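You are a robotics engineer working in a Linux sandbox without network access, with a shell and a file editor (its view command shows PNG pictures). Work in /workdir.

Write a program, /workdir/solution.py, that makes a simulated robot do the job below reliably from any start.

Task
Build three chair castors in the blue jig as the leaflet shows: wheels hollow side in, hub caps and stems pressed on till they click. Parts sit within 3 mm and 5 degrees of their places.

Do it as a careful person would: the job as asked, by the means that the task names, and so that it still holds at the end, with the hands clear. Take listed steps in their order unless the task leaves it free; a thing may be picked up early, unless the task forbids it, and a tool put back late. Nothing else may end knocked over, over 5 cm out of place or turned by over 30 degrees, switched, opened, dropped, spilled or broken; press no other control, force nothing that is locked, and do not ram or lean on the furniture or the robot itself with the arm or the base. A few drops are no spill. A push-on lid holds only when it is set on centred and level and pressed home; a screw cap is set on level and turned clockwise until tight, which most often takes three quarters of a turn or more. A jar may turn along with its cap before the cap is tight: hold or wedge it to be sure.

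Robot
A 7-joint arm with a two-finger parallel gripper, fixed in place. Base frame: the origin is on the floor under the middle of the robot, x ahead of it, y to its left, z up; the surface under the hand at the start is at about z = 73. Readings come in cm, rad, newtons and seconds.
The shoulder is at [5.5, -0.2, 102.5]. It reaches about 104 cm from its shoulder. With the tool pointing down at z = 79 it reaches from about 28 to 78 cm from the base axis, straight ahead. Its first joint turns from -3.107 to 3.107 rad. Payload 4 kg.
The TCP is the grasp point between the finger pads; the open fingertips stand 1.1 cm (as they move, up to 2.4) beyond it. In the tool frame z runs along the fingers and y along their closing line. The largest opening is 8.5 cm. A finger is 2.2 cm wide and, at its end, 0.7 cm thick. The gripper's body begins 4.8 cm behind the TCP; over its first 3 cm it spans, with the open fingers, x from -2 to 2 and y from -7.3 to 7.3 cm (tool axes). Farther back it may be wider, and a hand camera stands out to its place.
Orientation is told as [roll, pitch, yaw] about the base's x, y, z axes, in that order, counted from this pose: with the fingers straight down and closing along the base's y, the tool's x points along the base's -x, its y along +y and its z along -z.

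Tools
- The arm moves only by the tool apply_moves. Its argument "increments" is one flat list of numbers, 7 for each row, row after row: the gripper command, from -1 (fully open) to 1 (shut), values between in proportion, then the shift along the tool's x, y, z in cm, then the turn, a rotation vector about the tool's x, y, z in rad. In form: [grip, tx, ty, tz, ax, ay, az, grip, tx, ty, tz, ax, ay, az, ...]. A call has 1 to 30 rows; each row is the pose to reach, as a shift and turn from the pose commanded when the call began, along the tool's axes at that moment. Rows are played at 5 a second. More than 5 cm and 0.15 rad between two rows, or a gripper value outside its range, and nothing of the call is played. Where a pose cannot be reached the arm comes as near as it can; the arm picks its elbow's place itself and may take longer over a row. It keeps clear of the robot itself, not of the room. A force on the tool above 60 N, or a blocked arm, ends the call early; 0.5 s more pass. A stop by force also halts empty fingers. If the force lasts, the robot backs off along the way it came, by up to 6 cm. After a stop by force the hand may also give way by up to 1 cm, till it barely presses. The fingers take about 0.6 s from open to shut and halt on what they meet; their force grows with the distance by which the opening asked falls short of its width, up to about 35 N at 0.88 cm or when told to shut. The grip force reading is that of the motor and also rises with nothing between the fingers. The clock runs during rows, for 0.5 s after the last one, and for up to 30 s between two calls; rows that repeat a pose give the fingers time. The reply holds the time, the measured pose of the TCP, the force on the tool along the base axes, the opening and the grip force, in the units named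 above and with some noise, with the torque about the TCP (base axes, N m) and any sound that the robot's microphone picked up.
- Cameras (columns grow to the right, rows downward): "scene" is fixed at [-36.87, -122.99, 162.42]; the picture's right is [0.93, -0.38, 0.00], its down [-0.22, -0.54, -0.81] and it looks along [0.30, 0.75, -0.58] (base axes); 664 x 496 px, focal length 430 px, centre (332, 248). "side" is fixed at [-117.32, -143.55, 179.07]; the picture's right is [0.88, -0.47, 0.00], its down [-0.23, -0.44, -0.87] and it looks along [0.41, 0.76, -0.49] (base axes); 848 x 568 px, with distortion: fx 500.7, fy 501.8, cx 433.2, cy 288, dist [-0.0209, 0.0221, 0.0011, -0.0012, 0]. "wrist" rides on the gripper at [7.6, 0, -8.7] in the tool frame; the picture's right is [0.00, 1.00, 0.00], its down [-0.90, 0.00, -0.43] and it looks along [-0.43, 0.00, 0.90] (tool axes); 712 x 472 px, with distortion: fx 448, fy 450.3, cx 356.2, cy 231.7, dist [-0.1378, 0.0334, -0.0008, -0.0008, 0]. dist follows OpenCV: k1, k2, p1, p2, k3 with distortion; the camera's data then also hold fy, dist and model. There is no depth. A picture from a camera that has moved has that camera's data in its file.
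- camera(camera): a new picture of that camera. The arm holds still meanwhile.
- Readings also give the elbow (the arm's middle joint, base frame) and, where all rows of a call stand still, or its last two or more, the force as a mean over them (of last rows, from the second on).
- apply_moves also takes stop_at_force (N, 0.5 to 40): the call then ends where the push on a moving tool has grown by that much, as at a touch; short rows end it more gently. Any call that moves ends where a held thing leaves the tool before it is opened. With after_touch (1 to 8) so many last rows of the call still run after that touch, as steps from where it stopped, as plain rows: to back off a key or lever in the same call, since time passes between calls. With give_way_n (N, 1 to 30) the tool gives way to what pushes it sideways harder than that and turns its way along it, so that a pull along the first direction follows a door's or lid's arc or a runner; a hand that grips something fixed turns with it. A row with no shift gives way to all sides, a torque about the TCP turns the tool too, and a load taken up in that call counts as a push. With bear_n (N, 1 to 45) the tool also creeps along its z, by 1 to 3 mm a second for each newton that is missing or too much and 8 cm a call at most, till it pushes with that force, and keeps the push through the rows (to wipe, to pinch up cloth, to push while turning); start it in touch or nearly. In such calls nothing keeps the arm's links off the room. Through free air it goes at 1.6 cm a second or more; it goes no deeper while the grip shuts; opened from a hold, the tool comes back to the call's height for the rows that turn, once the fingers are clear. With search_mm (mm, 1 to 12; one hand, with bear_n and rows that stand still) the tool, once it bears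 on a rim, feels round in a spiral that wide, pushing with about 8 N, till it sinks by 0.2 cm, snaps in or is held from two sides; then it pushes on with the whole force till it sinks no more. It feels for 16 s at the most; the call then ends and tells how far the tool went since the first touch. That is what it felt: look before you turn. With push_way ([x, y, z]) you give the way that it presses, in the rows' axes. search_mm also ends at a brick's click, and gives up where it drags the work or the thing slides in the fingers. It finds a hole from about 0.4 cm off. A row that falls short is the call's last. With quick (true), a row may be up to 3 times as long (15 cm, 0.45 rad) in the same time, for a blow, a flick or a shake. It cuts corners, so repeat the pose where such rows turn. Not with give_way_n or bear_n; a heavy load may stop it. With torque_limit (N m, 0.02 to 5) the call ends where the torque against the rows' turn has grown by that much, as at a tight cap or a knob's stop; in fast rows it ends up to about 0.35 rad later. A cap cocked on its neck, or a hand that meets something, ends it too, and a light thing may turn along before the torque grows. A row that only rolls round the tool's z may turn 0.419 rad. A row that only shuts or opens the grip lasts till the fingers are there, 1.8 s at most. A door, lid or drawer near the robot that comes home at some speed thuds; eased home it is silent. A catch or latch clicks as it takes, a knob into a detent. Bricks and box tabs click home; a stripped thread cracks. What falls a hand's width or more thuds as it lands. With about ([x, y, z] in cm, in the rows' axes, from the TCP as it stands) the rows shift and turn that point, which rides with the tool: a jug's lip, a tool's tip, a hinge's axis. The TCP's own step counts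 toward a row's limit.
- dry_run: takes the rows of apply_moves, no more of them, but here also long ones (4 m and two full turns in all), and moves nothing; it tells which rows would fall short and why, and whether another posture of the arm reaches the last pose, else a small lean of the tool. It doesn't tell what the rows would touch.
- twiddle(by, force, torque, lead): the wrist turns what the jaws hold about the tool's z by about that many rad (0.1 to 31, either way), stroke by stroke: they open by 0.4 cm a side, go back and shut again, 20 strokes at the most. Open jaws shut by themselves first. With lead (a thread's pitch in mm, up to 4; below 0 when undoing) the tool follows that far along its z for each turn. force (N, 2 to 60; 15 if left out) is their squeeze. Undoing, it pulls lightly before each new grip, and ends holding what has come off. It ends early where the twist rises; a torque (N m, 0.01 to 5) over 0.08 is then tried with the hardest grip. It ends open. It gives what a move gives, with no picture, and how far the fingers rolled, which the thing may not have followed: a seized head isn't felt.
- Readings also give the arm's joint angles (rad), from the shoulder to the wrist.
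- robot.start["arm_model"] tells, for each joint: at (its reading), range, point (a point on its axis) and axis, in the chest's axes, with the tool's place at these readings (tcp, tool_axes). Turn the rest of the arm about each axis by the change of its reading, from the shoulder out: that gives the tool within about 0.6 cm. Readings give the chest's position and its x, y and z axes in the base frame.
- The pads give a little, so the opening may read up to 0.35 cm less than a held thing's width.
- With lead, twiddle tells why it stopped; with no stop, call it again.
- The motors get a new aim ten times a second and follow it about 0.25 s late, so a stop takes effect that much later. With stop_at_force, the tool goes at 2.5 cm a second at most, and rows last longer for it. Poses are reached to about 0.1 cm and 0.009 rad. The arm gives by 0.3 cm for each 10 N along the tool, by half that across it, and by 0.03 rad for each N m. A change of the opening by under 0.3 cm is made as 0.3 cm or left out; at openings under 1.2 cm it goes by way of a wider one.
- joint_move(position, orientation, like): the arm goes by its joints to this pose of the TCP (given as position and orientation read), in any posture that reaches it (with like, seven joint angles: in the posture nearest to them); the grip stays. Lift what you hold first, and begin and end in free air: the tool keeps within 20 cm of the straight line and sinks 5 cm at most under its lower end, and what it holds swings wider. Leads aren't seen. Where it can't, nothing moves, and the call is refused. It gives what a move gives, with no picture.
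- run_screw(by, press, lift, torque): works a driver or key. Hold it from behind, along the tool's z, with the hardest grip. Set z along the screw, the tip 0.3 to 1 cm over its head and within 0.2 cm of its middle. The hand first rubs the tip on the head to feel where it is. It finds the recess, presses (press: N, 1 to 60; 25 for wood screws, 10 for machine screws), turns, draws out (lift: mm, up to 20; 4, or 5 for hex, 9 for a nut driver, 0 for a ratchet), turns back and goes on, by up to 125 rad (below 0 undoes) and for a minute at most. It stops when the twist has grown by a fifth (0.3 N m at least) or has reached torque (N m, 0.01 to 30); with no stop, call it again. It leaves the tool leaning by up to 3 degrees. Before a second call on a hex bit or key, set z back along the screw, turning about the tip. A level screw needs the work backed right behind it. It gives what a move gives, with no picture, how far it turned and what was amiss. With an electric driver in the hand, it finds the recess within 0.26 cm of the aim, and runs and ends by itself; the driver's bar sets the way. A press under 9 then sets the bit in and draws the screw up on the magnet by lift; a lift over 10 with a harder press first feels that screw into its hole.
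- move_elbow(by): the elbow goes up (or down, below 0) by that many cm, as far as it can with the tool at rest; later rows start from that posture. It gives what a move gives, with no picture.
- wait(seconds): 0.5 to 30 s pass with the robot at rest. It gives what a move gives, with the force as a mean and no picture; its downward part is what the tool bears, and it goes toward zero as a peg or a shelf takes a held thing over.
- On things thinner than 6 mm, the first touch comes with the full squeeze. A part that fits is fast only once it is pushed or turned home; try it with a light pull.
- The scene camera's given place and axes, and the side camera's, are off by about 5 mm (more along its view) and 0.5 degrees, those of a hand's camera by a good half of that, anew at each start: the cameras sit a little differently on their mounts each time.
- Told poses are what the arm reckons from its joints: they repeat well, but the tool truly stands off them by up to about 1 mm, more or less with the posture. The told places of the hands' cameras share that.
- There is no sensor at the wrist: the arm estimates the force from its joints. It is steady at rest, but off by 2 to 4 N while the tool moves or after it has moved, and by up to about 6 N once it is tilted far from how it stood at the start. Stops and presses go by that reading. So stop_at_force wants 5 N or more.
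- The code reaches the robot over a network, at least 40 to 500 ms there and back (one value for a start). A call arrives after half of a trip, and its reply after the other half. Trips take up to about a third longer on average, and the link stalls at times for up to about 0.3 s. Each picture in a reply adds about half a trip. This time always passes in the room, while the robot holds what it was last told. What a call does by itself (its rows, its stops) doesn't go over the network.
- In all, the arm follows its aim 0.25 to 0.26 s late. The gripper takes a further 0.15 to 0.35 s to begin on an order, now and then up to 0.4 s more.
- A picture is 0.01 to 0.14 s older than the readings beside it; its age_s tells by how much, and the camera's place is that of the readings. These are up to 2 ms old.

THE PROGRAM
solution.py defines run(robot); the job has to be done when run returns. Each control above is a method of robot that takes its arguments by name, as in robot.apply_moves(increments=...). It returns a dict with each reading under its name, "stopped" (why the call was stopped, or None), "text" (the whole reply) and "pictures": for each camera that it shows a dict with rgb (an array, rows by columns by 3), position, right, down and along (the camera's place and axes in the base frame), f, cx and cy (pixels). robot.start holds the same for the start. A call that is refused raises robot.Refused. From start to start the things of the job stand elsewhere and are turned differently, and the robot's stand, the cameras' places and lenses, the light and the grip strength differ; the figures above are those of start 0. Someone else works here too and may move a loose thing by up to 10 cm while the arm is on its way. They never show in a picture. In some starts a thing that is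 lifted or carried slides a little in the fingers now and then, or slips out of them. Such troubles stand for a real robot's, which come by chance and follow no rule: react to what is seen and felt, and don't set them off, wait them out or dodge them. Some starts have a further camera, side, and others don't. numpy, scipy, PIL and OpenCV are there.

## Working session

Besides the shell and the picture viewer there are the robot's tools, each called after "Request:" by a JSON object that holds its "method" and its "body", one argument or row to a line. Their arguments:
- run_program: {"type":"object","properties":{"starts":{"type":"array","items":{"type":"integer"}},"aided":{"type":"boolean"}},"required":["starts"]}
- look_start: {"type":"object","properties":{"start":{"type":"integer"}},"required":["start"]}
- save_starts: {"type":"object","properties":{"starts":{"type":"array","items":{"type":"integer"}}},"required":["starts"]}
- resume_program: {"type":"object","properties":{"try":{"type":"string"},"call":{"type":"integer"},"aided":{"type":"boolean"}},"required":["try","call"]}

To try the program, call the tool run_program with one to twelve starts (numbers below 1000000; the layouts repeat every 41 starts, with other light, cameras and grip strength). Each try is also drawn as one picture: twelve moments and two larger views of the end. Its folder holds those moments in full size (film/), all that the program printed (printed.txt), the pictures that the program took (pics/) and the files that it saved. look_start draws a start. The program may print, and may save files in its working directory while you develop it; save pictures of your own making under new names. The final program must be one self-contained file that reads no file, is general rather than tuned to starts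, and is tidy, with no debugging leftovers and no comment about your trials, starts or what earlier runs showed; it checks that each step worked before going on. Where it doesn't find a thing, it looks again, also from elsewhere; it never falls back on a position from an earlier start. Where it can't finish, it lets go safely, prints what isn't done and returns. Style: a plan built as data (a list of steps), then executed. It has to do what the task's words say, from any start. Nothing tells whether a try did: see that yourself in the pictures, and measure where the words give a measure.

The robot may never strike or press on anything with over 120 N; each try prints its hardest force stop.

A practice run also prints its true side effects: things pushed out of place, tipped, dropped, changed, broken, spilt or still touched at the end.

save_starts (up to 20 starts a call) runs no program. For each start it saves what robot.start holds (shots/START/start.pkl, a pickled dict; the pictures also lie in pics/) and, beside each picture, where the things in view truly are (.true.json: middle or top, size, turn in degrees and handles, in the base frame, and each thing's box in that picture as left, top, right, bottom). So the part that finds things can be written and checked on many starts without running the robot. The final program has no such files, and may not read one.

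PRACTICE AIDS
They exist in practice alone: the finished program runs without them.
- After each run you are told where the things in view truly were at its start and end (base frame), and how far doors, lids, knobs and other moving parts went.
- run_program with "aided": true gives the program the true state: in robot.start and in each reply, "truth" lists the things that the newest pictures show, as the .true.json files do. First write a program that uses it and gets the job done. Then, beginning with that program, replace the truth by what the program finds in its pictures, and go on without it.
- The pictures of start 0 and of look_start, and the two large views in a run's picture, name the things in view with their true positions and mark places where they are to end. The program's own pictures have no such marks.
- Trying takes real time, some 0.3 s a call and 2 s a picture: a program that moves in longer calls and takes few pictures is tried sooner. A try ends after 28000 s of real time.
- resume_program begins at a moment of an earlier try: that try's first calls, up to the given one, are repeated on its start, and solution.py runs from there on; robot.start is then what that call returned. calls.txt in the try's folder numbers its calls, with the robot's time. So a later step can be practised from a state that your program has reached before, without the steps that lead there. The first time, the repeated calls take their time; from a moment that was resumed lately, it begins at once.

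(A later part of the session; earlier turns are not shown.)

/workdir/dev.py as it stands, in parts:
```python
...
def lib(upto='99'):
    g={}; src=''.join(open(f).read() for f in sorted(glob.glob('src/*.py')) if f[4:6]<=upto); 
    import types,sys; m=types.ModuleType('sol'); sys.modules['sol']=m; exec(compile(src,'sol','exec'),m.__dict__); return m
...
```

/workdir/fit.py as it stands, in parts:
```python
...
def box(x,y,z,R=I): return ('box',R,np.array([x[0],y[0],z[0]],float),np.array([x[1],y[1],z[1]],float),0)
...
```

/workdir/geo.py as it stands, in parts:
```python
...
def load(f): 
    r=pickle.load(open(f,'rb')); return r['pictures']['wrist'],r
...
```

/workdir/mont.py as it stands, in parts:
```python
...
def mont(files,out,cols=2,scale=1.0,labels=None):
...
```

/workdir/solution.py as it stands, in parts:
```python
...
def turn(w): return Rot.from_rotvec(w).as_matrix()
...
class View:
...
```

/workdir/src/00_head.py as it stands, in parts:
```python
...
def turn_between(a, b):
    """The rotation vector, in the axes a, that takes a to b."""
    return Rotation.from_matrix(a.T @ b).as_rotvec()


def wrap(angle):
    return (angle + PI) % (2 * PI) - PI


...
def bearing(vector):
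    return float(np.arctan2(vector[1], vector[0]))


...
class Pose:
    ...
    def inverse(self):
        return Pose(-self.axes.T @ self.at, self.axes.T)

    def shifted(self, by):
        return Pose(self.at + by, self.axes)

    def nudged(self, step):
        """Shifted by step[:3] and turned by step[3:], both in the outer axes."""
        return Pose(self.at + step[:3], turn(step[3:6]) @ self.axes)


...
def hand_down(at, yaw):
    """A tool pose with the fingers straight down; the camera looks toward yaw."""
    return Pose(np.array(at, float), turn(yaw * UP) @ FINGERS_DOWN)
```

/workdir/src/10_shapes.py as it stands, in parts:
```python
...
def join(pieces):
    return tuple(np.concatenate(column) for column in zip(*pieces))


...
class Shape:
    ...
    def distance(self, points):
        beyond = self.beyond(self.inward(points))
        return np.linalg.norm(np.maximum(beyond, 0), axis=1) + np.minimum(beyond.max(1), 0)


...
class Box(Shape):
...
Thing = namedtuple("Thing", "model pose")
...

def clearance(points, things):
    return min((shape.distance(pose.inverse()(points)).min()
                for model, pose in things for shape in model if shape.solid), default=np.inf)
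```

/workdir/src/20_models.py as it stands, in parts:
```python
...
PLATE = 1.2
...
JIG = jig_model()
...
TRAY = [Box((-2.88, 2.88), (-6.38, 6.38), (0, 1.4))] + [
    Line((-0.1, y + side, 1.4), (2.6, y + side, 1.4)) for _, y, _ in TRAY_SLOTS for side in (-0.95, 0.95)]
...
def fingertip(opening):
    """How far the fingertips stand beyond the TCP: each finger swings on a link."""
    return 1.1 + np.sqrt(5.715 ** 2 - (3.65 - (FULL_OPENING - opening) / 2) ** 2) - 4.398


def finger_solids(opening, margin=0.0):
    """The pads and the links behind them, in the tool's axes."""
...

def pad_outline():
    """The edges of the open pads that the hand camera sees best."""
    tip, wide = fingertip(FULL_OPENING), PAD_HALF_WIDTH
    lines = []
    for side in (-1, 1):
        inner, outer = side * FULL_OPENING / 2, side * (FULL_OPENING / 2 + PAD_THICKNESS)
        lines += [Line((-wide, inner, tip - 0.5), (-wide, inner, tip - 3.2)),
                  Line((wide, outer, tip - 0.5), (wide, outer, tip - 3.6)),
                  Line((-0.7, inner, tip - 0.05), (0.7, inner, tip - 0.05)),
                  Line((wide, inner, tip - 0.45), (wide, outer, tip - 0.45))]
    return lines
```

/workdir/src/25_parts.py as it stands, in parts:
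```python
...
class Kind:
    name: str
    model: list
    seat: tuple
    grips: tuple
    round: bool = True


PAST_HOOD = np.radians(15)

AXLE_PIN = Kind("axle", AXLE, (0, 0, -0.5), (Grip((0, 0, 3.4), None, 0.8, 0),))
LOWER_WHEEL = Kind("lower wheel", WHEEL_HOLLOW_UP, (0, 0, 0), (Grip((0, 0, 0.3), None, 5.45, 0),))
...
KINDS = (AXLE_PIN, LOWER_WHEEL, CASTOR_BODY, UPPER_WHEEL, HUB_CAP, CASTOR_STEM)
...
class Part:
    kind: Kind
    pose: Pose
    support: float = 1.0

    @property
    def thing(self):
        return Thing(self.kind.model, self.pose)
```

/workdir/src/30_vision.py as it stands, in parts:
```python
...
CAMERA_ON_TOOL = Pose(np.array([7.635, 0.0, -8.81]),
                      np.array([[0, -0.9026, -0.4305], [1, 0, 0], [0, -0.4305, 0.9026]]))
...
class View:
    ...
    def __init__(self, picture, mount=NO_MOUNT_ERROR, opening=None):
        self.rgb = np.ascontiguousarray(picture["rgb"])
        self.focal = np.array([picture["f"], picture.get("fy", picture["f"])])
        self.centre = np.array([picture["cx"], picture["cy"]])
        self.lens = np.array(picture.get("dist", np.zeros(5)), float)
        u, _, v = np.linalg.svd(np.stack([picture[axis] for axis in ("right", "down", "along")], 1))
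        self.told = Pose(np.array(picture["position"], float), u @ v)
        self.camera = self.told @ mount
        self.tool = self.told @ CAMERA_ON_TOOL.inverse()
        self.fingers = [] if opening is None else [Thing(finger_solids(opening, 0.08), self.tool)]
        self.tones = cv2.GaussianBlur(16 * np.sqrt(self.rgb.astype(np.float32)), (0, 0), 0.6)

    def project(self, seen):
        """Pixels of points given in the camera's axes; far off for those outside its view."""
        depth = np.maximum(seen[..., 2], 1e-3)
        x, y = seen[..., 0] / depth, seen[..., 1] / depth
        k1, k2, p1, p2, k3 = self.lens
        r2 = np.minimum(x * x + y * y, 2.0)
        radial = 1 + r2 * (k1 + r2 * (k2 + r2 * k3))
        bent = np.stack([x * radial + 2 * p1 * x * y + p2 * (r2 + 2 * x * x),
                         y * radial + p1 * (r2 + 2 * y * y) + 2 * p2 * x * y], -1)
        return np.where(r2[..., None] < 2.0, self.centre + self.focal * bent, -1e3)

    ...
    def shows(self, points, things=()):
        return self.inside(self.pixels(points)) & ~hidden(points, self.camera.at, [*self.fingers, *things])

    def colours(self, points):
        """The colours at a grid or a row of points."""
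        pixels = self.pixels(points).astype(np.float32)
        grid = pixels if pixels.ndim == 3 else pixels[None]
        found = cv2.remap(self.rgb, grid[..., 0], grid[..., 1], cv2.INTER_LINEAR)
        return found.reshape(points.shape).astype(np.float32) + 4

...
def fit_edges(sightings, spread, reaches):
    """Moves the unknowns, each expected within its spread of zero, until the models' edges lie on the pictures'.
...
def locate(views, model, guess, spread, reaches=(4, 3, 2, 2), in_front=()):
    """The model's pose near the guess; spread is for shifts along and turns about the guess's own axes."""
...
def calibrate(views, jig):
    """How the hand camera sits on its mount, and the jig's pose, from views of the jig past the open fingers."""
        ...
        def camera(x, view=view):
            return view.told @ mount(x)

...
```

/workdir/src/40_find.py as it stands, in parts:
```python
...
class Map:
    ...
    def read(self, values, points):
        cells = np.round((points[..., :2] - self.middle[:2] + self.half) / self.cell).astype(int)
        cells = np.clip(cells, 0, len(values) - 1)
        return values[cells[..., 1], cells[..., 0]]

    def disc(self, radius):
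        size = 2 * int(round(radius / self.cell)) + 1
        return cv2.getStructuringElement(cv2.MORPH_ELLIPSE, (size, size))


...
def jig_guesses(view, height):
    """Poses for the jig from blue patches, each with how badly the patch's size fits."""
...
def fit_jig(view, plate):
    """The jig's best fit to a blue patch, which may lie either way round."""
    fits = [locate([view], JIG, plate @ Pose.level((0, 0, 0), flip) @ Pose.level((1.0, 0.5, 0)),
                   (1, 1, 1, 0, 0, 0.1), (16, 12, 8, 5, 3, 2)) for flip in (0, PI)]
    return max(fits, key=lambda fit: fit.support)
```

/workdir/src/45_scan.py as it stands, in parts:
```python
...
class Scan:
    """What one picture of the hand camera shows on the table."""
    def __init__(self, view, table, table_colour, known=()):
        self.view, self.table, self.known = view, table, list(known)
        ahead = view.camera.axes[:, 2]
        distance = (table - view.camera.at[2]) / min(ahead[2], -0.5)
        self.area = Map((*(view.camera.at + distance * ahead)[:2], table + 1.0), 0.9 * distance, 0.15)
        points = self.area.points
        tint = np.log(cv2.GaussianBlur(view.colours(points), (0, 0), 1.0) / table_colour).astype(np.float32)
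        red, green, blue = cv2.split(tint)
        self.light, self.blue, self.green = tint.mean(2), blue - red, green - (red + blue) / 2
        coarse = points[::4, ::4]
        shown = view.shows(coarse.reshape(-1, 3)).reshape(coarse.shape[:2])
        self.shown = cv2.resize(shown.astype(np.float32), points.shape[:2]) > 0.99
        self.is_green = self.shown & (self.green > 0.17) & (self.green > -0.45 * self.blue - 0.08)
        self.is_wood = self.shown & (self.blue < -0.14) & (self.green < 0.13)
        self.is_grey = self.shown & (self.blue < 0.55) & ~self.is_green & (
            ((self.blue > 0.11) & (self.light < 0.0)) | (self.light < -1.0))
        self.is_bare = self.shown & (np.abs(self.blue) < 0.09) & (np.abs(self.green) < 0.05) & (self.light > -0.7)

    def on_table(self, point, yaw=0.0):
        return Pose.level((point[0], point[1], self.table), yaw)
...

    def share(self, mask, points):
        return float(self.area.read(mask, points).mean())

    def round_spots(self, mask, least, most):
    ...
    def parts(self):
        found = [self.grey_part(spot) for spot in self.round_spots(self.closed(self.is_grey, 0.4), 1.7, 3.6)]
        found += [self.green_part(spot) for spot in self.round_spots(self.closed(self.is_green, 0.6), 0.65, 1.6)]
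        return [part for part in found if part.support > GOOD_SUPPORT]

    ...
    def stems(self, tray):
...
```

View /workdir/v/a.png

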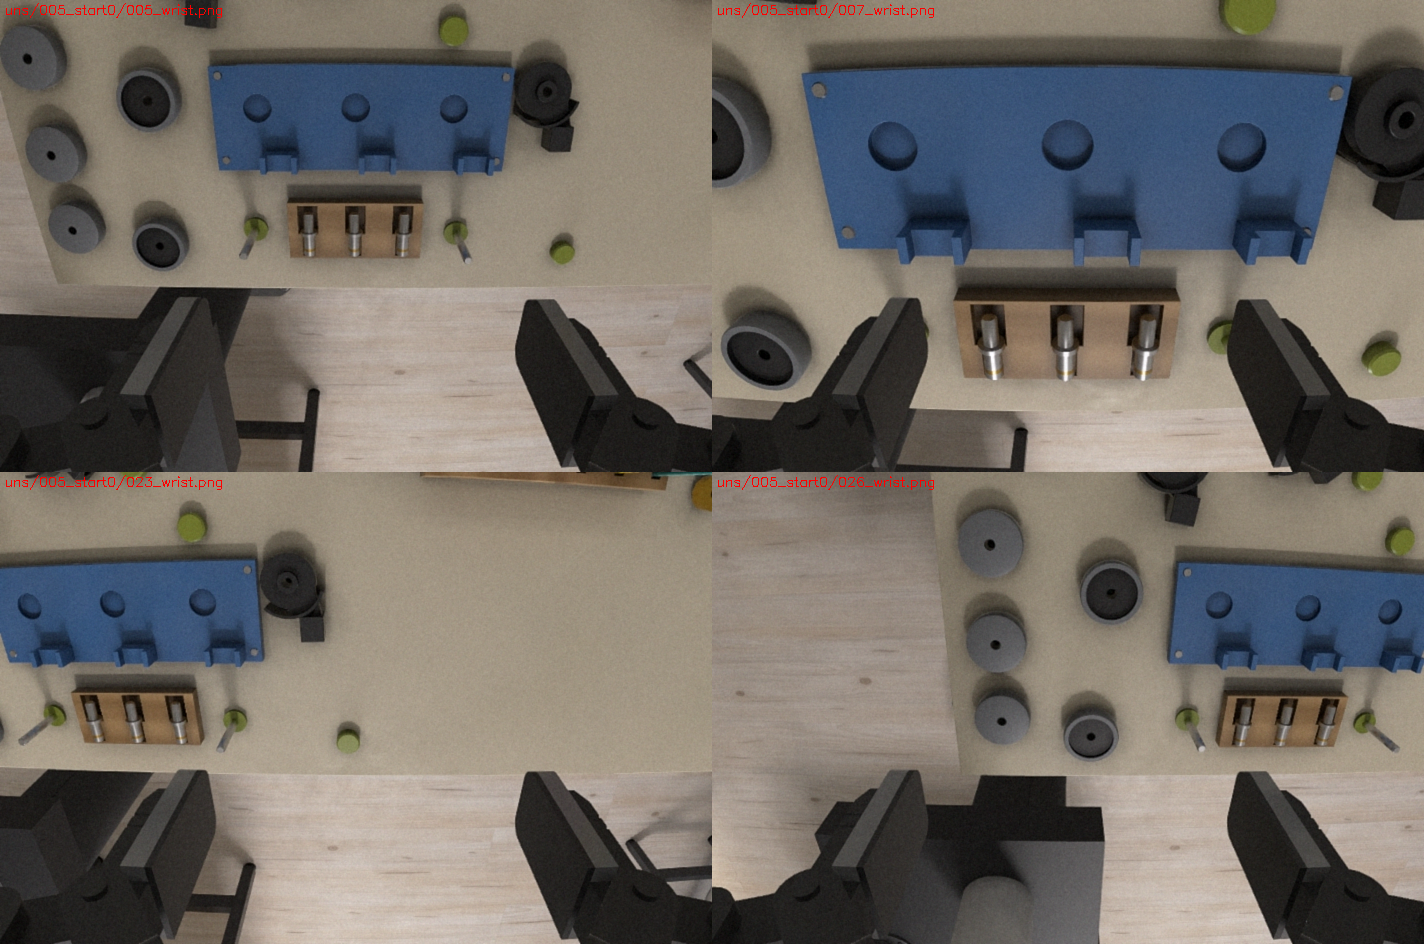

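```bash
cd /workdir; python - <<'E'
import pickle,numpy as np
for s in (0,7,13):
    d=pickle.load(open(f'shots/{s}/start.pkl','rb'))
    print({k:v for k,v in d.items() if k not in('pictures','text','arm_model')})
    if s==0: print(d['arm_model'])
    print(d['arm_model']['joints'][1] if 'joints' in d['arm_model'] else '')
E
```

```text
{'stopped': None, 'time': 0.0, 'position': [23.97, -39.22, 106.41], 'orientation': [0.0, 0.0, 0.0], 'wrist_force': [0.0, 0.0, 0.0], 'wrist_torque': [0.0, 0.0, 0.0], 'gripper_width': 8.52, 'grasp_force': 0.1, 'joint angles': [-1.087, 0.291, 0.079, 1.452, -0.023, 1.4, -1.976], 'elbow': [11.23, -11.02, 142.79], 'chest position': [0.0, -0.01, 102.48], 'chest axes': [[1.0, 0.0, 0.0], [0.0, 1.0, 0.0], [0.0, 0.0, 1.0]]}
{'at': [-1.08699, 0.29217, 0.07941, 1.45176, -0.02339, 1.39906, -1.97519], 'range': [[-3.05433, 3.05433], [-2.19911, 2.19911], [-3.05433, 3.05433], [0.03491, 2.53073], [-3.05433, 3.05433], [-2.04204, 2.04204], [-3.05433, 3.05433]], 'point': [[6.0, 0.0, -12.84], [5.52, -0.25, 0.0], [7.78, -5.91, 20.15], [11.18, -11.02, 40.28], [19.83, -29.65, 36.69], [23.95, -39.24, 34.88], [23.97, -39.23, 18.13]], 'axis': [[0.0, 0.0, 1.0], [0.8853, 0.4651, 0.0], [-0.134, 0.255, -0.9576], [0.9178, 0.3964, -0.0228], [-0.3871, 0.906, 0.1714], [0.9196, 0.3929, 0.0002], [0.0, -0.0005, 1.0]], 'slides': [False, False, False, False, False, False, False], 'tcp': [23.97, -39.22, 3.93], 'tool_axes': [[-1.0, 0.0007, 0.0], [0.0007, 1.0, 0.0005], [0.0, 0.0005, -1.0]]}

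{'stopped': None, 'time': 0.0, 'position': [52.82, -12.83, 101.91], 'orientation': [0.0, -0.002, 0.0], 'wrist_force': [0.0, 0.0, 0.0], 'wrist_torque': [0.0, 0.0, 0.0], 'gripper_width': 8.53, 'grasp_force': 0.0, 'joint angles': [0.129, 0.483, 0.648, 1.391, -0.291, 1.361, -2.62], 'elbow': [25.81, 1.91, 139.61], 'chest position': [-0.02, -0.01, 102.5], 'chest axes': [[1.0, 0.0, 0.0], [0.0, 1.0, 0.0], [0.0, 0.0, 1.0]]}

{'stopped': None, 'time': 0.0, 'position': [-7.31, -36.86, 108.48], 'orientation': [0.0, 0.0, 0.002], 'wrist_force': [0.0, 0.0, 0.0], 'wrist_torque': [0.0, 0.0, 0.0], 'gripper_width': 8.53, 'grasp_force': 0.1, 'joint angles': [-1.895, 0.192, 0.031, 1.517, -0.005, 1.433, -1.215], 'elbow': [2.9, -7.51, 143.79], 'chest position': [-0.01, 0.0, 102.48], 'chest axes': [[1.0, 0.0004, 0.0], [-0.0004, 1.0, 0.0], [0.0, 0.0, 1.0]]}
```

```bash
cd /workdir; cat > src/50_hand.py <<'E'
# -------------------------------------------------------------------- hand

class Mishap(Exception):
    """Something went wrong that another try may mend."""


class Unfinished(Exception):
    """The job cannot go on."""


WRIST_LENGTH = 31.0
ARM_SPAN = (24.0, 72.0)
MOST_TWIST = 2.75
ROW_TURN = 0.13
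GUARD = 12.0


class Hand:
    """The arm's tool. Every move is reckoned from the pose that was read last."""

    def __init__(self, robot):
        self.robot, self.grip, self.mount = robot, -1.0, NO_MOUNT_ERROR
        start = robot.start
        chest = Pose(np.array(start["chest position"]), np.array(start["chest axes"]).T)
        joints = chest(start["arm_model"]["point"])
        self.shoulder = np.array([*joints[0, :2], joints[1, 2]])
        self.note(start)

    def note(self, reply):
        self.reply, self.opening = reply, reply["gripper_width"]
        axes = Rotation.from_euler("xyz", reply["orientation"]).as_matrix() @ FINGERS_DOWN
        self.pose = Pose(np.array(reply["position"], float), axes)
        return reply["stopped"]

    def look(self):
        view = View(self.robot.camera(camera="wrist")["pictures"]["wrist"], self.mount, self.opening)
        self.pose = view.tool
        return view

    def twist(self, pose):
        """About how far the last joint is turned at a pose."""
        return wrap(bearing(pose.axes[:, 1]) + PI / 2 - bearing(pose.at - self.shoulder))

    def stretch(self, pose):
        """How far the wrist would be beyond the arm's reach (or, below zero, too near)."""
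        span = np.linalg.norm(pose((0, 0, -WRIST_LENGTH)) - self.shoulder)
        return span - np.clip(span, *ARM_SPAN)

    def reaches(self, pose):
        return self.stretch(pose) == 0 and abs(self.twist(pose)) < MOST_TWIST

    def within_reach(self, pose):
        outward = (pose.at - self.shoulder) * [1, 1, 0] / gap(pose.at, self.shoulder)
        for _ in range(8):
            pose = pose.shifted(-1.1 * self.stretch(pose) * outward)
        return pose

    def play(self, poses, **options):
        """Goes through the poses, one in each row. Tells why it stopped early, or None."""
        for first in range(0, len(poses), 22):
            inward = self.pose.inverse()
            rows = [(self.grip, *inward(pose.at), *turn_between(self.pose.axes, pose.axes))
                    for pose in poses[first:first + 22]]
            if self.note(self.robot.apply_moves(increments=np.ravel(rows).tolist(), **options)):
                return self.reply["stopped"]
        return None

    def line(self, start, goal, pace):
        shift, spin = goal.at - start.at, turn_between(start.axes, goal.axes)
        count = int(max(np.linalg.norm(shift) / pace, np.linalg.norm(spin) / ROW_TURN)) + 1
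        return [Pose(start.at + share * shift, start.axes @ turn(share * spin))
                for share in np.arange(1, count + 1) / count]

    def move(self, goal, pace=2.5, **options):
        return self.play(self.line(self.pose, goal, pace), **options)

    def travel(self, goal, height):
        """Goes to an upright pose by way of at least that height, turning the way the last joint allows."""
        joint = self.reply["joint angles"][6]
        first, last = joint + wrap(self.twist(self.pose) - joint), self.twist(goal)

        def upright(at, twist):
            return self.within_reach(hand_down(at, twist + PI + bearing(at - self.shoulder)))

        start, end = (np.array([*pose.at[:2], max(pose.at[2], height)]) for pose in (self.pose, goal))
        poses = self.line(self.pose, upright(start, first), 2.5)
        count = int(max(np.linalg.norm(end - start) / 3.0, abs(last - first) / 0.11)) + 1
        for share in np.arange(1, count + 1) / count:
            poses += self.line(poses[-1], upright(start + share * (end - start), first + share * (last - first)), 4.0)
        stopped = self.play(poses + self.line(poses[-1], goal, 2.0))
        if stopped or np.linalg.norm(self.pose.at - goal.at) > 1.0:
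            raise Mishap(f"the hand did not get there ({stopped})")

    def open_to(self, width):
        self.grip = float(np.clip(1 - 2 * width / FULL_OPENING, -1, 1))
        self.play([self.pose] * 2)
E
cat > build.py <<'E'
"""build.py [footer ...]: solution.py = src/*.py + dev footers"""
import sys,glob
src='\n\n'.join(open(f).read().rstrip('\n')+'\n' for f in sorted(glob.glob('src/*.py')))
for f in sys.argv[1:]: src+='\n\n'+open(f).read()
open('solution.py','w').write(src); compile(src,'solution.py','exec'); print(len(src.splitlines()),'lines')
E
cat > e1.py <<'E'
import pickle,time
np.set_printoptions(precision=3,suppress=True,linewidth=170)
def run(robot):
    h=Hand(robot)
    jig=Pose(np.array(JA),np.array(JX)); h.mount=Pose(np.array(MA),np.array(MX))
    g=hand_down(jig((0,0,10)),jig.yaw+PI+PAST_HOOD)
    h.travel(g,85); v=h.look(); print('arr',v.tool.at-g.at,turn_between(g.axes,v.tool.axes))
    for k in range(3):
        h.move(g); p=h.pose; v=h.look(); print('again',v.tool.at-g.at,turn_between(g.axes,v.tool.axes),p.at-v.tool.at)
    for d in ([.03,0,0],[.03,0,0],[-.03,0,0],[0,.03,0],[0,-.06,0],[.1,0,0],[-.1,0,0],[0,.1,0],[0,-.1,0],[.3,.3,0],[0,0,-1],[0,0,-3],[0,0,4],[0,0,-1]):
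        a=h.pose; h.move(a.shifted(d)); p=h.pose; v=h.look(); print(d,v.tool.at-a.at-d,turn_between(a.axes,v.tool.axes),p.at-v.tool.at,h.reply['wrist_force'])
    a=h.pose; robot.wait(seconds=2); v=h.look(); print('wait',v.tool.at-a.at)
    for w in (3,6,2,1.5,8.5,0):
        t=h.reply['time']; h.open_to(w); print(w,h.opening,h.reply['time']-t,h.reply['grasp_force'],h.pose.at-a.at)
    print(h.reply['text'])
E
python - <<'E'
import pickle
m,ma,ja,jx=pickle.load(open('/workdir/cal.pkl','rb'))[0]
open('/workdir/c0.py','w').write(f"MA={m.tolist()}\nMX={ma.tolist()}\nJA={ja.tolist()}\nJX={jx.tolist()}\n")
E
python build.py c0.py e1.py
```

```text
802 lines
```

Request:
{"method": "run_program", "body": {
  "starts": [0]
}}

```text
start 0: the program ran to its end; ended at 48 s after 45 calls; force stops 0; side effects: none; picture: runs/006_start0/film.png
truly, at the start (base frame, cm): 
truly, at the end (base frame, cm): 
arr [ 0.055 -0.065  0.105] [ 0.001 -0.004  0.   ]
again [-0.041 -0.037  0.031] [-0.005  0.003  0.001] [-0.045  0.037 -0.036]
again [ 0.019  0.029 -0.087] [ 0.003  0.002 -0.   ] [-0.085  0.03   0.022]
again [ 0.     0.048 -0.018] [0.002 0.002 0.   ] [-0.026  0.022  0.003]
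[0.03, 0, 0] [-0.031  0.001 -0.01 ] [ 0. -0. -0.] [-0.026  0.031 -0.008] [0.0, -0.6, 0.6]
[0.03, 0, 0] [-0.03  0.01  0.  ] [ 0.  0. -0.] [-0.026  0.021  0.002] [-0.1, -0.6, 0.6]
[-0.03, 0, 0] [ 0.02 -0.01  0.  ] [ 0.  0. -0.] [-0.016  0.031  0.002] [-0.1, -0.6, 0.6]
[0, 0.03, 0] [ 0.01 -0.02  0.  ] [ 0.  0. -0.] [-0.026  0.021  0.002] [-0.1, -0.6, 0.6]
[0, -0.06, 0] [-0.01  0.05  0.  ] [ 0.  0. -0.] [-0.016  0.031  0.002] [-0.1, -0.6, 0.5]
[0.1, 0, 0] [ 0.047 -0.066  0.031] [ 0. -0.  0.] [-0.013  0.007  0.001] [-0.4, -0.8, 1.0]
[-0.1, 0, 0] [0.004 0.039 0.027] [-0.  0. -0.] [-0.037  0.018 -0.046] [-0.7, -0.9, 1.0]
[0, 0.1, 0] [-0.001 -0.098 -0.01 ] [ 0. -0.  0.] [-0.026  0.026 -0.046] [-0.7, -0.9, 1.1]
[0, -0.1, 0] [0.  0.1 0. ] [-0.  0.  0.] [-0.026  0.026 -0.046] [-0.7, -0.9, 1.1]
[0.3, 0.3, 0] [-0.012  0.009 -0.028] [-0. -0.  0.] [-0.034  0.027 -0.018] [-0.4, -0.8, 1.1]
[0, 0, -1] [-0.002 -0.047  0.041] [ 0. -0.  0.] [-0.003  0.044 -0.039] [-1.4, -0.1, 1.4]
[0, 0, -3] [-0.023  0.008 -0.017] [ 0. -0. -0.] [-0.01   0.005 -0.011] [-1.0, 0.3, 0.9]
[0, 0, 4] [ 0.003 -0.029  0.037] [-0.  0.  0.] [0.007 0.024 0.021] [-0.5, -0.8, 0.6]
[0, 0, -1] [ 0.009 -0.012 -0.019] [ 0. -0. -0.] [-0.011  0.016 -0.03 ] [-0.9, -0.4, 0.4]
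wait [ 0.002 -0.001  0.028]
3 2.96 5.700000000000003 0.0 [-0.011  0.016 -0.   ]
6 5.96 1.6000000000000014 0.0 [-0.011  0.016 -0.   ]
2 1.96 1.6999999999999957 0.0 [-0.011  0.016 -0.   ]
1.5 1.48 1.6000000000000014 0.1 [-0.011  0.016 -0.   ]
8.5 8.52 2.0 0.1 [-0.011  0.016 -0.   ]
0 0.0 2.0 27.5 [-0.011  0.016 -0.   ]
time: 47.5
position: [43.82, -30.24, 83.28]
orientation: [-0.004, 0.0, -2.878]
wrist_force: [-1.0, -0.5, 0.4]
mean force: [-0.94, -0.49, 0.44]
wrist_torque: [0.13, -0.17, 0.24]
gripper_width: 0.0
grasp_force: 27.5
joint angles: [-1.066, 0.759, -0.635, 1.656, 0.541, 0.911, 0.487]
elbow: [19.29, -25.4, 133.29]
joints allow a turn about the tool's z of: [4.887, -2.967]
chest position: [0.0, -0.01, 102.48]
chest axes: [[1.0, 0.0, 0.0], [0.0, 1.0, 0.0], [0.0, 0.0, 1.0]]
```

```bash
cd /workdir; python - <<'E'
import re
p='src/30_vision.py'; s=open(p).read()
s=s.replace("""        self.camera = self.told @ mount
        self.tool""","""        self.mount = mount
        self.tool""")
s=s.replace("""    def project(self, seen):""","""    @property
    def camera(self):
        return self.told @ self.mount

    def project(self, seen):""")
open(p,'w').write(s)
p='src/20_models.py'; s=open(p).read()
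s=s.replace('''def pad_outline():''','''def hand_points(opening):
    """Points on the undersides of the fingers, the gripper's body and the camera, in the tool's axes."""
    boxes = finger_solids(opening) + [Box((-2.2, 2.2), (-7.3, 7.3), (-8, -4.8)), Box((4, 10.5), (-5, 5), (-10, -6.8))]
    grids = [np.meshgrid(*(np.linspace(box.low[n], box.high[n], int((box.high - box.low)[n] / 0.45) + 2)
                           for n in (0, 1)), box.high[2]) for box in boxes]
    return np.concatenate([np.stack(grid, -1).reshape(-1, 3) for grid in grids])


def pad_outline():''')
open(p,'w').write(s)
p='src/45_scan.py'; s=open(p).read()
s=s.replace("""(np.abs(self.green) < 0.05) & (self.light > -0.7)
""","""(np.abs(self.green) < 0.05) & (
            np.abs(self.light + 0.2) < 0.6)
""")
s=s.replace('''    def share(self, mask, points):
        return float(self.area.read(mask, points).mean())
''','''    def behind(self, mask, points):
        """What the mask holds where the camera's rays through the points meet it."""
        eye = self.view.camera.at
        stretch = (eye[2] - self.area.middle[2]) / np.maximum(eye[2] - points[..., 2:], 0.1)
        return self.area.read(np.pad(mask[1:-1, 1:-1], 1), eye + stretch * (points - eye))

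    def share(self, mask, points):
        return float(self.area.read(mask, points).mean())
''')
open(p,'w').write(s)
p='src/50_hand.py'; s=open(p).read()
s=s.replace('''    def play(self, poses, **options):''','''    def viewpoint(self, target, height, yaw):
        """A pose in reach from which the camera, that high above the target, looks at it toward about that yaw."""
        for _ in range(3):
            ahead = turn(yaw * UP)[:, 0]
            camera = target + height * (UP - 0.35 * ahead)
            pose = self.within_reach(hand_down(camera - hand_down((0, 0, 0), yaw)(CAMERA_ON_TOOL.at), yaw))
            twist = self.twist(pose)
            yaw += np.clip(twist, -MOST_TWIST, MOST_TWIST) - twist
        return pose

    def play(self, poses, **options):''')
open(p,'w').write(s)
E
cat > src/55_bench.py <<'E'
# ------------------------------------------------------------------- bench

TABLE_GUESS = 73.0
CLUTTER_LEVELS = (1.0, 6.0)

# Where the camera looks (in the jig's axes), from how high, and toward which side.
JIG_VIEWS = [((0, 0), 23, side * PI / 2) for side in (1, 2, 3, 0)]
TABLE_VIEWS = [(spot, 30, PI) for spot in ((-6, 23), (12, 20), (14, 0), (12, -21), (-6, -24))]


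class Bench:
    """What is known of the table: the jig, the tray, the loose parts and the room between them."""

    def __init__(self, hand):
        self.hand = hand
        self.jig, overview = self.find_jig()
        self.tray, self.loose, self.built = None, [], []
        views = [overview] + [self.look_at(*where) for where in JIG_VIEWS + TABLE_VIEWS]
        hand.mount, self.jig, support = calibrate(views, self.jig)
        if support < 0.4:
            raise Unfinished("the jig could not be measured")
        for view in views:
            view.mount = hand.mount
        around = [(x, y, -PLATE) for x in range(-9, 9) for y in range(-18, 18) if not (-7 < x < 5 and abs(y) < 15)]
        self.table_colour = np.median(overview.colours(self.jig(around)), 0)
        self.area = Map(self.jig((5, 0, -PLATE)), 55, 0.5)
        self.unseen = np.ones((len(CLUTTER_LEVELS), *self.area.points.shape[:2]), bool)
        for view in views:
            self.take_in(view)

    @property
    def table(self):
        return self.jig.at[2] - PLATE

    def find_jig(self):
        """Looks from above at the blue patches of the first pictures, then all round the hand."""
        hand, height = self.hand, TABLE_GUESS + PLATE
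        guesses = [guess for picture in hand.robot.start["pictures"].values()
                   for guess in jig_guesses(View(picture), height)]
        places = [plate.at for _, plate in sorted(guesses, key=lambda guess: guess[0])[:3]]
        places += [np.array([*hand.pose.at[:2], height]) + 15 * turn(n * PI / 2 * UP)[0] for n in range(4)]
        for _ in range(10):
            if not places:
                break
            place = places.pop(0)
            pose = hand.viewpoint(place, 38, bearing(place - hand.shoulder) + PI)
            hand.travel(pose, pose.at[2])
            view = hand.look()
            for misfit, plate in sorted(jig_guesses(view, height), key=lambda guess: guess[0])[:1]:
                fit = fit_jig(view, plate)
                if fit.support > 0.4 and fit.shown > 0.8:
                    return fit.pose, view
                if gap(plate.at, place) > 5:
                    places.insert(0, plate.at)
        raise Unfinished("the jig was not found")

    def look_at(self, spot, height, side):
        pose = self.hand.viewpoint(self.jig((*spot, -PLATE)), height, self.jig.yaw + side)
        self.hand.travel(pose, pose.at[2])
        return self.hand.look()

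    def fixtures(self):
        trays = [] if self.tray is None else [Thing(TRAY, self.tray)]
        return [Thing(JIG, self.jig), *trays, *(part.thing for part in self.built)]

    def things(self, but=None):
        return self.fixtures() + [part.thing for part in self.loose if part is not but]

    def take_in(self, view):
        """Adds what a picture shows, and forgets parts where it shows the bare table."""
        scan = Scan(view, self.table, self.table_colour, [Thing(JIG, self.jig), *(part.thing for part in self.built)])
        tray = scan.tray()
        self.tray = self.tray if tray is None else tray
        found = scan.parts() + ([] if tray is None else scan.stems(tray))
        self.loose = [part for part in self.loose if not scan.behind(scan.is_bare, part.pose(part.kind.core)).all()]
        for part in found:
            twins = [other for other in self.loose if gap(other.pose.at, part.pose.at) < 1.5]
            if all(part.support > twin.support for twin in twins):
                self.loose = [other for other in self.loose if other not in twins] + [part]
        for unseen, level in zip(self.unseen, CLUTTER_LEVELS):
            unseen &= ~scan.behind(scan.is_bare, self.area.points + level * UP)
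        return found

    def clutter_distances(self):
        """For each level, how far each place is from space that is neither seen to be free nor a known thing's."""
        known = np.zeros(self.unseen.shape[1:], bool)
        for thing in self.things():
            near = np.linalg.norm(self.area.points - thing.pose.at, axis=2) < 17
            known[near] |= distances(self.area.points[near] + 0.5 * UP, [thing]) < 1.0
        layers = []
        for unseen in self.unseen:
            clutter = cv2.morphologyEx((unseen & ~known).astype(np.uint8), cv2.MORPH_OPEN, self.area.disc(0.5))
            outside, inside = (cv2.distanceTransform(mask, cv2.DIST_L2, 5) for mask in (1 - clutter, clutter))
            layers.append((outside - inside) * self.area.cell)
        return layers
E
python - <<'E'
p='/workdir/src/10_shapes.py'; s=open(p).read()
s=s[:s.index('def clearance')]+'''def distances(points, things):
    """How far each point is from the nearest of the things."""
    nearest = np.full(len(points), np.inf)
    for model, pose in things:
        own_points = pose.inverse()(points)
        for shape in model:
            if shape.solid:
                nearest = np.minimum(nearest, shape.distance(own_points))
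    return nearest
'''
open(p,'w').write(s)
p='/workdir/src/25_parts.py'; s=open(p).read()
s=s.replace('''    round: bool = True
''','''    round: bool = True

    @property
    def core(self):
        return [(0.0, 0.0, 0.3), (0.4, 0.0, 0.3), (-0.4, 0.0, 0.3)]
''')
open(p,'w').write(s)
E
cat > devhead.py <<'E'
# ---- development hooks
import pickle as _pk, time as _time, sys as _sys, base64 as _b64, zlib as _zl
np.set_printoptions(precision=3,suppress=True,linewidth=170)
_N=[0]
class Spy:
    def __init__(s,r): s.r=r; s.start=r.start; s.Refused=r.Refused
    def __getattr__(s,k):
        f=getattr(s.r,k)
        def g(**kw):
            out=f(**kw); _N[0]+=1
            if k=='camera': _pk.dump(out['pictures'],open(f'c{_N[0]:03d}.pkl','wb'))
            else:
                extra={a:b for a,b in out.items() if a not in ('stopped','text','time','position','orientation','wrist_force','mean force','wrist_torque','gripper_width','grasp_force','joint angles','elbow',"joints allow a turn about the tool's z of",'chest position','chest axes','pictures')}
                open('log.txt','a').write(f"#{_N[0]} {k} t={out['time']} { {a:b for a,b in kw.items() if a!='increments'} } p={out['position']} o={out['orientation']} f={out['wrist_force']} w={out['gripper_width']} g={out['grasp_force']} {out['stopped'] or ''} {extra or ''}\n")
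                if out['stopped'] or extra: open('log.txt','a').write('   TEXT '+' | '.join(l for l in out['text'].splitlines() if l.split(':')[0] not in ('time','position','orientation','wrist_force','wrist_torque','gripper_width','grasp_force','joint angles','elbow','chest position','chest axes',"joints allow a turn about the tool's z of"))+'\n')
            return out
        return g
def log(*a): print(f'#{_N[0]}',*a,file=open('log.txt','a'))
def plain(o):
    if isinstance(o,Pose): return ('Pose',o.at,o.axes)
    if isinstance(o,Part): return ('Part',o.kind.name,plain(o.pose),o.support)
    if isinstance(o,Map): return ('Map',o.middle,o.half,o.cell)
    if isinstance(o,list): return [plain(x) for x in o]
    return o
def unplain(o):
    if isinstance(o,tuple) and o and isinstance(o[0],str):
        if o[0]=='Pose': return Pose(o[1],o[2])
        if o[0]=='Part': return Part({k.name:k for k in KINDS}[o[1]],unplain(o[2]),o[3])
        if o[0]=='Map': return Map(*o[1:])
    if isinstance(o,list): return [unplain(x) for x in o]
    return o
def save_state(b,name=None):
    d={k:plain(v) for k,v in b.__dict__.items() if k!='hand'}; d['_mount']=plain(b.hand.mount); d['_grip']=b.hand.grip; d['_N']=_N[0]
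    _pk.dump(d,open(f'state{name or "%03d"%_N[0]}.pkl','wb'))
def load_state(hand,path):
    d=_pk.load(open(path,'rb')); b=Bench.__new__(Bench); b.hand=hand
    hand.mount=unplain(d.pop('_mount')); hand.grip=d.pop('_grip'); _N[0]=d.pop('_N')
    b.__dict__.update({k:unplain(v) for k,v in d.items()}); return b
E
cat > e2.py <<'E'
def run(robot):
    h=Hand(Spy(robot)); t=_time.process_time()
    b=Bench(h); save_state(b); 
    print(_N[0],round(_time.process_time()-t,1),b.jig.at,round(b.jig.yaw,3),[sum(p.kind is k for p in b.loose) for k in KINDS],round(min(p.support for p in b.loose),2))
E
python build.py devhead.py e2.py
```

```text
961 lines
```

Request:
{"method": "run_program", "body": {
  "starts": [0,1,2,3,5,7,9,11,12,14,16,18]
}}

```text
start 0: the program ran to its end; ended at 53 s after 24 calls; force stops 0; side effects: none; picture: runs/007_start0/film.png
truly, at the start (base frame, cm): 
truly, at the end (base frame, cm): 
24 7.3 [ 43.521 -30.507  74.253] 0.001 [3, 3, 3, 3, 3, 3] 0.75

start 1: the program ran to its end; ended at 44 s after 23 calls; force stops 0; side effects: none; picture: runs/007_start1/film.png
truly, at the start (base frame, cm): 
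truly, at the end (base frame, cm): 
23 7.3 [ 33.987 -48.783  74.223] -0.785 [3, 3, 3, 3, 3, 3] 0.63

start 2: the program ran to its end; ended at 49 s after 24 calls; force stops 0; side effects: none; picture: runs/007_start2/film.png
truly, at the start (base frame, cm): 
truly, at the end (base frame, cm): 
24 7.4 [ 23.442 -59.326  74.219] -0.785 [3, 3, 3, 3, 3, 3] 0.82

start 3: the program ran to its end; ended at 51 s after 24 calls; force stops 0; side effects: none; picture: runs/007_start3/film.png
truly, at the start (base frame, cm): 
truly, at the end (base frame, cm): 
24 7.0 [ 43.382 -25.448  74.222] 0.001 [3, 3, 3, 3, 3, 3] 0.74

start 5: the program ran to its end; ended at 48 s after 23 calls; force stops 0; side effects: none; picture: runs/007_start5/film.png
truly, at the start (base frame, cm): 
truly, at the end (base frame, cm): 
23 6.9 [ 26.885 -55.858  74.128] -0.786 [3, 3, 3, 3, 3, 3] 0.83

start 7: the program ran to its end; ended at 47 s after 24 calls; force stops 0; side effects: none; picture: runs/007_start7/film.png
truly, at the start (base frame, cm): 
truly, at the end (base frame, cm): 
24 6.9 [ 58.501 -20.487  74.2  ] -0.0 [3, 3, 3, 3, 3, 3] 0.81

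start 9: the program ran to its end; ended at 46 s after 24 calls; force stops 0; side effects: none; picture: runs/007_start9/film.png
truly, at the start (base frame, cm): 
truly, at the end (base frame, cm): 
24 8.6 [ 26.811 -41.637  74.192] -0.785 [3, 3, 3, 2, 3, 3] 0.68

start 11: the program ran to its end; ended at 57 s after 25 calls; force stops 0; side effects: none; picture: runs/007_start11/film.png
truly, at the start (base frame, cm): 
truly, at the end (base frame, cm): 
25 7.1 [ 48.524 -25.522  74.211] -0.0 [3, 3, 3, 3, 3, 3] 0.84

start 12: the program ran to its end; ended at 46 s after 23 calls; force stops 0; side effects: none; picture: runs/007_start12/film.png
truly, at the start (base frame, cm): 
truly, at the end (base frame, cm): 
23 6.4 [ 37.515 -52.303  74.234] -0.785 [3, 3, 3, 3, 2, 3] 0.85

start 14: the program ran to its end; ended at 46 s after 23 calls; force stops 0; side effects: none; picture: runs/007_start14/film.png
truly, at the start (base frame, cm): 
truly, at the end (base frame, cm): 
23 6.5 [ 26.767 -48.696  74.239] -0.786 [3, 3, 3, 3, 3, 3] 0.72

start 16: the program ran to its end; ended at 50 s after 24 calls; force stops 0; side effects: none; picture: runs/007_start16/film.png
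truly, at the start (base frame, cm): 
truly, at the end (base frame, cm): 
24 6.1 [ 58.471 -20.48   74.232] 0.0 [3, 3, 3, 3, 3, 3] 0.8

start 18: the program ran to its end; ended at 51 s after 24 calls; force stops 0; side effects: none; picture: runs/007_start18/film.png
truly, at the start (base frame, cm): 
truly, at the end (base frame, cm): 
24 7.4 [ 43.443 -30.434  74.219] -0.001 [2, 3, 3, 3, 3, 3] 0.82
```

```bash
cd /workdir; cat >> dev.py <<'E'
def devlib():
    S=lib(); exec(open('devhead.py').read(),S.__dict__); return S
class FakeHand: pass
def state(S,path):
    import pickle
    st=pickle.load(open('shots/0/start.pkl','rb'))
    class R: start=st
    return S.load_state(S.Hand(R),path)
def cpic(f): return pickle.load(open(f,'rb'))['wrist']
def topdown(S,b,views,half=44,cell=0.16):
    g=np.arange(-half,half,cell); X,Y=np.meshgrid(g[::-1],g[::-1][int(8/cell):-int(20/cell)]+5,indexing='xy')
    P=b.jig(np.stack([Y,X,0*X-0.7],-1)); im=np.zeros(P.shape,np.float32); best=np.full(P.shape[:2],9.)
    for v in views:
        d=v.camera.at-P; ang=np.arccos(d[...,2]/np.linalg.norm(d,axis=2)); ok=v.shows(P.reshape(-1,3)).reshape(P.shape[:2])&(ang<best)
        im[ok]=v.colours(P)[ok]; best[ok]=ang[ok]
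    im=(255*np.clip(im[...,::-1]/230,0,1)**.7).astype(np.uint8).copy()
    def px(p):
        q=b.jig.inverse()(p); return int((X[0,0]-q[1])/cell),int((Y[0,0]-q[0])/cell)
    return im,P,px
E
cat > t_map.py <<'E'
from dev import *; import sys
S=devlib(); ims=[]
for d in sys.argv[1:]:
    b=state(S,sorted(glob.glob(f'runs/{d}/state*.pkl'))[0]); V=[S.View(cpic(f),b.hand.mount,8.515) for f in sorted(glob.glob(f'runs/{d}/c*.pkl'))[:10]]
    im,P,px=topdown(S,b,V)
    for L,col in zip(b.clutter_distances(),((0,0,255),(255,0,255))):
        m=(b.area.read(L,P)<0).astype(np.uint8); cs,_=cv2.findContours(m,cv2.RETR_LIST,cv2.CHAIN_APPROX_SIMPLE); cv2.drawContours(im,cs,-1,col,1)
    for p in b.loose: cv2.putText(im,p.kind.name[0].upper()+str(int(p.support*10)),px(p.pose.at),0,.4,(0,255,255),1)
    ims.append(im)
mont.mont(ims,'v/a.png',3,labels=sys.argv[1:])
E
python t_map.py 007_start{0,9,12,18,2,7}
```

```text
(no output)
```

View /workdir/v/a.png

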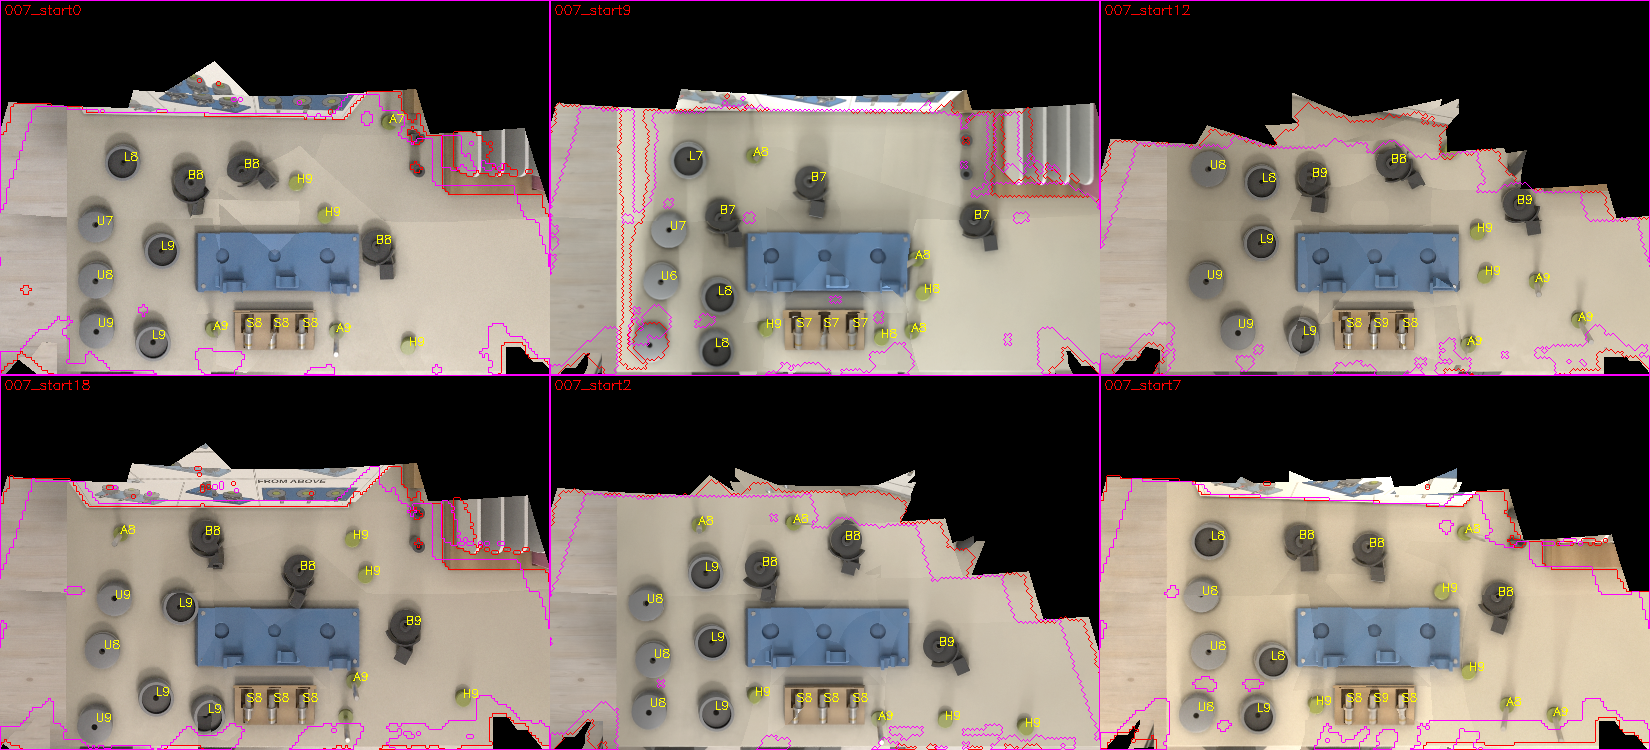

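```bash
cd /workdir; cat > src/60_pick.py <<'E'
# ----------------------------------------------------------------- picking

CARRY_HEIGHT = 8.2
FINGER_PLAY = 0.5

Grasp = namedtuple("Grasp", "cost grip on_part")


def tool_on(grip, yaw):
    """The tool's pose in the part's axes."""
    return hand_down(np.array(grip.tips) + fingertip(grip.width) * UP, yaw)


def best_grasp(bench, part, clutter):
    """The way to take a part that leaves the hand most room."""
    hand = bench.hand
    near = [thing for thing in bench.things(but=part) if gap(thing.pose.at, part.pose.at) < 28]
    options = []
    for grip in part.kind.grips:
        own_points = hand_points(grip.width + 2 * FINGER_PLAY)
        for yaw in np.arange(-PI, PI, PI / 12) if grip.yaw is None else (grip.yaw, grip.yaw + PI):
            tool = part.pose @ tool_on(grip, yaw)
            if not hand.reaches(tool):
                continue
            points = tool(own_points)
            high = points[:, 2] - bench.table > CLUTTER_LEVELS[1]
            unknown = np.where(high, *(bench.area.read(layer, points) for layer in clutter[::-1])).min()
            known = distances(points[points[:, 2] < bench.table + 8], near).min()
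            cost = (grip.cost + 8 * max(0, 0.8 - known) ** 2 + 20 * max(0, 0.15 - known)
                    + 0.3 * max(0, 1.0 - unknown) + 0.1 * abs(hand.twist(tool)))
            options.append(Grasp(cost, grip, tool_on(grip, yaw)))
    return min(options, key=lambda option: option.cost, default=Grasp(np.inf, None, None))


def pick(bench, kind):
    hand = bench.hand
    clutter = bench.clutter_distances()
    part, grasp = min(((part, best_grasp(bench, part, clutter)) for part in bench.loose if part.kind is kind),
                      key=lambda option: option[1].cost)
    tool = part.pose @ grasp.on_part
    above = tool.shifted((bench.table + CARRY_HEIGHT + 2.4 - tool.at[2]) * UP)
    hand.grip = 1 - 2 * (grasp.grip.width + 2 * FINGER_PLAY) / FULL_OPENING
    hand.travel(above, above.at[2])
    view = hand.look()
    spread = ON_TABLE if kind.round else TURNING_ON_TABLE
    fit = locate([view], kind.model, part.pose, spread, in_front=bench.things(but=part))
    log("pick", kind.name, round(grasp.cost, 2), grasp.grip.width, "above", fit.pose.at - part.pose.at, round(fit.support, 2))
    part.pose = fit.pose
    tool = part.pose @ grasp.on_part
    hand.play(hand.line(hand.pose, above.shifted((tool.at - above.at) * [1, 1, 0] - UP), 2.0)
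              + hand.line(above.shifted((tool.at - above.at) * [1, 1, 0] - UP), tool, 0.5), stop_at_force=8)
    view = hand.look()
    fit = locate([view], kind.model, part.pose, spread, in_front=bench.things(but=part))
    log("down", fit.pose.at - part.pose.at, round(fit.support, 2), hand.pose.at - tool.at)
    part.pose = fit.pose
    held = hand.pose.inverse() @ part.pose
    hand.open_to(0)
    log("shut", hand.opening, held.at)
    view = hand.look()
    bench.loose.remove(part)
    held = held.shifted([0, grasp.on_part.inverse().at[1] - held.at[1], 0])
    return Part(kind, held)


def locate_held(view, held, spread=(0.2, 0.1, 0.2, 0.02, 0.05, 0.0)):
    centre = Pose(np.zeros(3), np.eye(3))
    def place(x):
        return view.tool @ centre.nudged(x) @ held.pose
    x, support, shown = fit_edges([Sighting(view, held.kind.model, place, lambda x: view.camera, view.fingers)], spread, (6, 4, 3, 2, 2))
    return x, Fit(view.tool.inverse() @ place(x), support, shown)


def place(bench, held, station, hover):
    hand, kind = bench.hand, held.kind
    def target(jig, held_pose):
        seat = jig @ Pose.level(np.array(kind.seat) + [0, station, 0])
        if kind.round:
            seat = Pose.level(seat.at, jig.yaw + PI + PAST_HOOD + (hand_down((0, 0, 0), 0) @ held_pose).yaw)
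        return seat, seat @ held_pose.inverse()
    seat, tool = target(bench.jig, held.pose)
    height = bench.table + CARRY_HEIGHT + held.pose.at[2]
    hand.travel(tool.shifted(hover * UP), height)
    view = hand.look()
    x, fit = locate_held(view, held, (0.2, 0.1, 0.2, 0.02, 0.05, 0.0 if kind.round else 0.05))
    jig = locate([view], JIG, bench.jig, (0.1, 0.1, 0.05, 0, 0, 0.003),
                 in_front=[Thing(kind.model, view.tool @ fit.pose), *(part.thing for part in bench.built)])
    log("held", x, round(fit.support, 2), "jig", jig.pose.at - bench.jig.at, round(jig.support, 2), round(jig.shown, 2))
    at = jig.pose(np.array(kind.seat) + [0, station, 0])
    tool = tool.shifted(at - (tool @ fit.pose).at)
    first = tool.shifted((hover - 0.4) * UP)
    stopped = hand.play([first] + hand.line(first, tool.shifted((hover - 1.2) * UP), 0.15)
                        + hand.line(tool.shifted((hover - 1.2) * UP), tool.shifted(0.4 * UP), 0.5)
                        + hand.line(tool.shifted(0.4 * UP), tool.shifted(-0.5 * UP), 0.12), stop_at_force=7)
    log("set", stopped, hand.pose.at - tool.at, hand.reply["wrist_force"])
    view = hand.look()
    hand.open_to(hand.opening + 1.0)
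    hand.move(hand.pose.shifted((bench.table + CARRY_HEIGHT + 2.4 - hand.pose.at[2]) * UP))
    view = hand.look()
    seat = Pose.level(at, jig.pose.yaw)
    fit = locate([view], kind.model, seat, (0.2, 0.2, 0.2, 0.03, 0.03, 0 if kind.round else 0.05))
    log("after", (seat.inverse() @ fit.pose).at, turn_between(seat.axes, fit.pose.axes), round(fit.support, 2))
    bench.built.append(Part(kind, bench.jig @ Pose.level(np.array(kind.seat) + [0, station, 0])))
E
cat > e3.py <<'E'
def run(robot):
    h=Hand(Spy(robot)); b=Bench(h); save_state(b)
    for kind,hover in ((AXLE_PIN,1.2),(LOWER_WHEEL,6.2)):
        for y in STATIONS:
            place(b,pick(b,kind),y,hover); save_state(b)
E
python - <<'E'
p='/workdir/src/60_pick.py'; s=open(p).read()
s=s.replace("jig.yaw + PI + PAST_HOOD + (hand_down","jig.yaw + PI + PAST_HOOD + (hand_down")
open(p,'w').write(s)
E
python build.py devhead.py e3.py
```

```text
1066 lines
```

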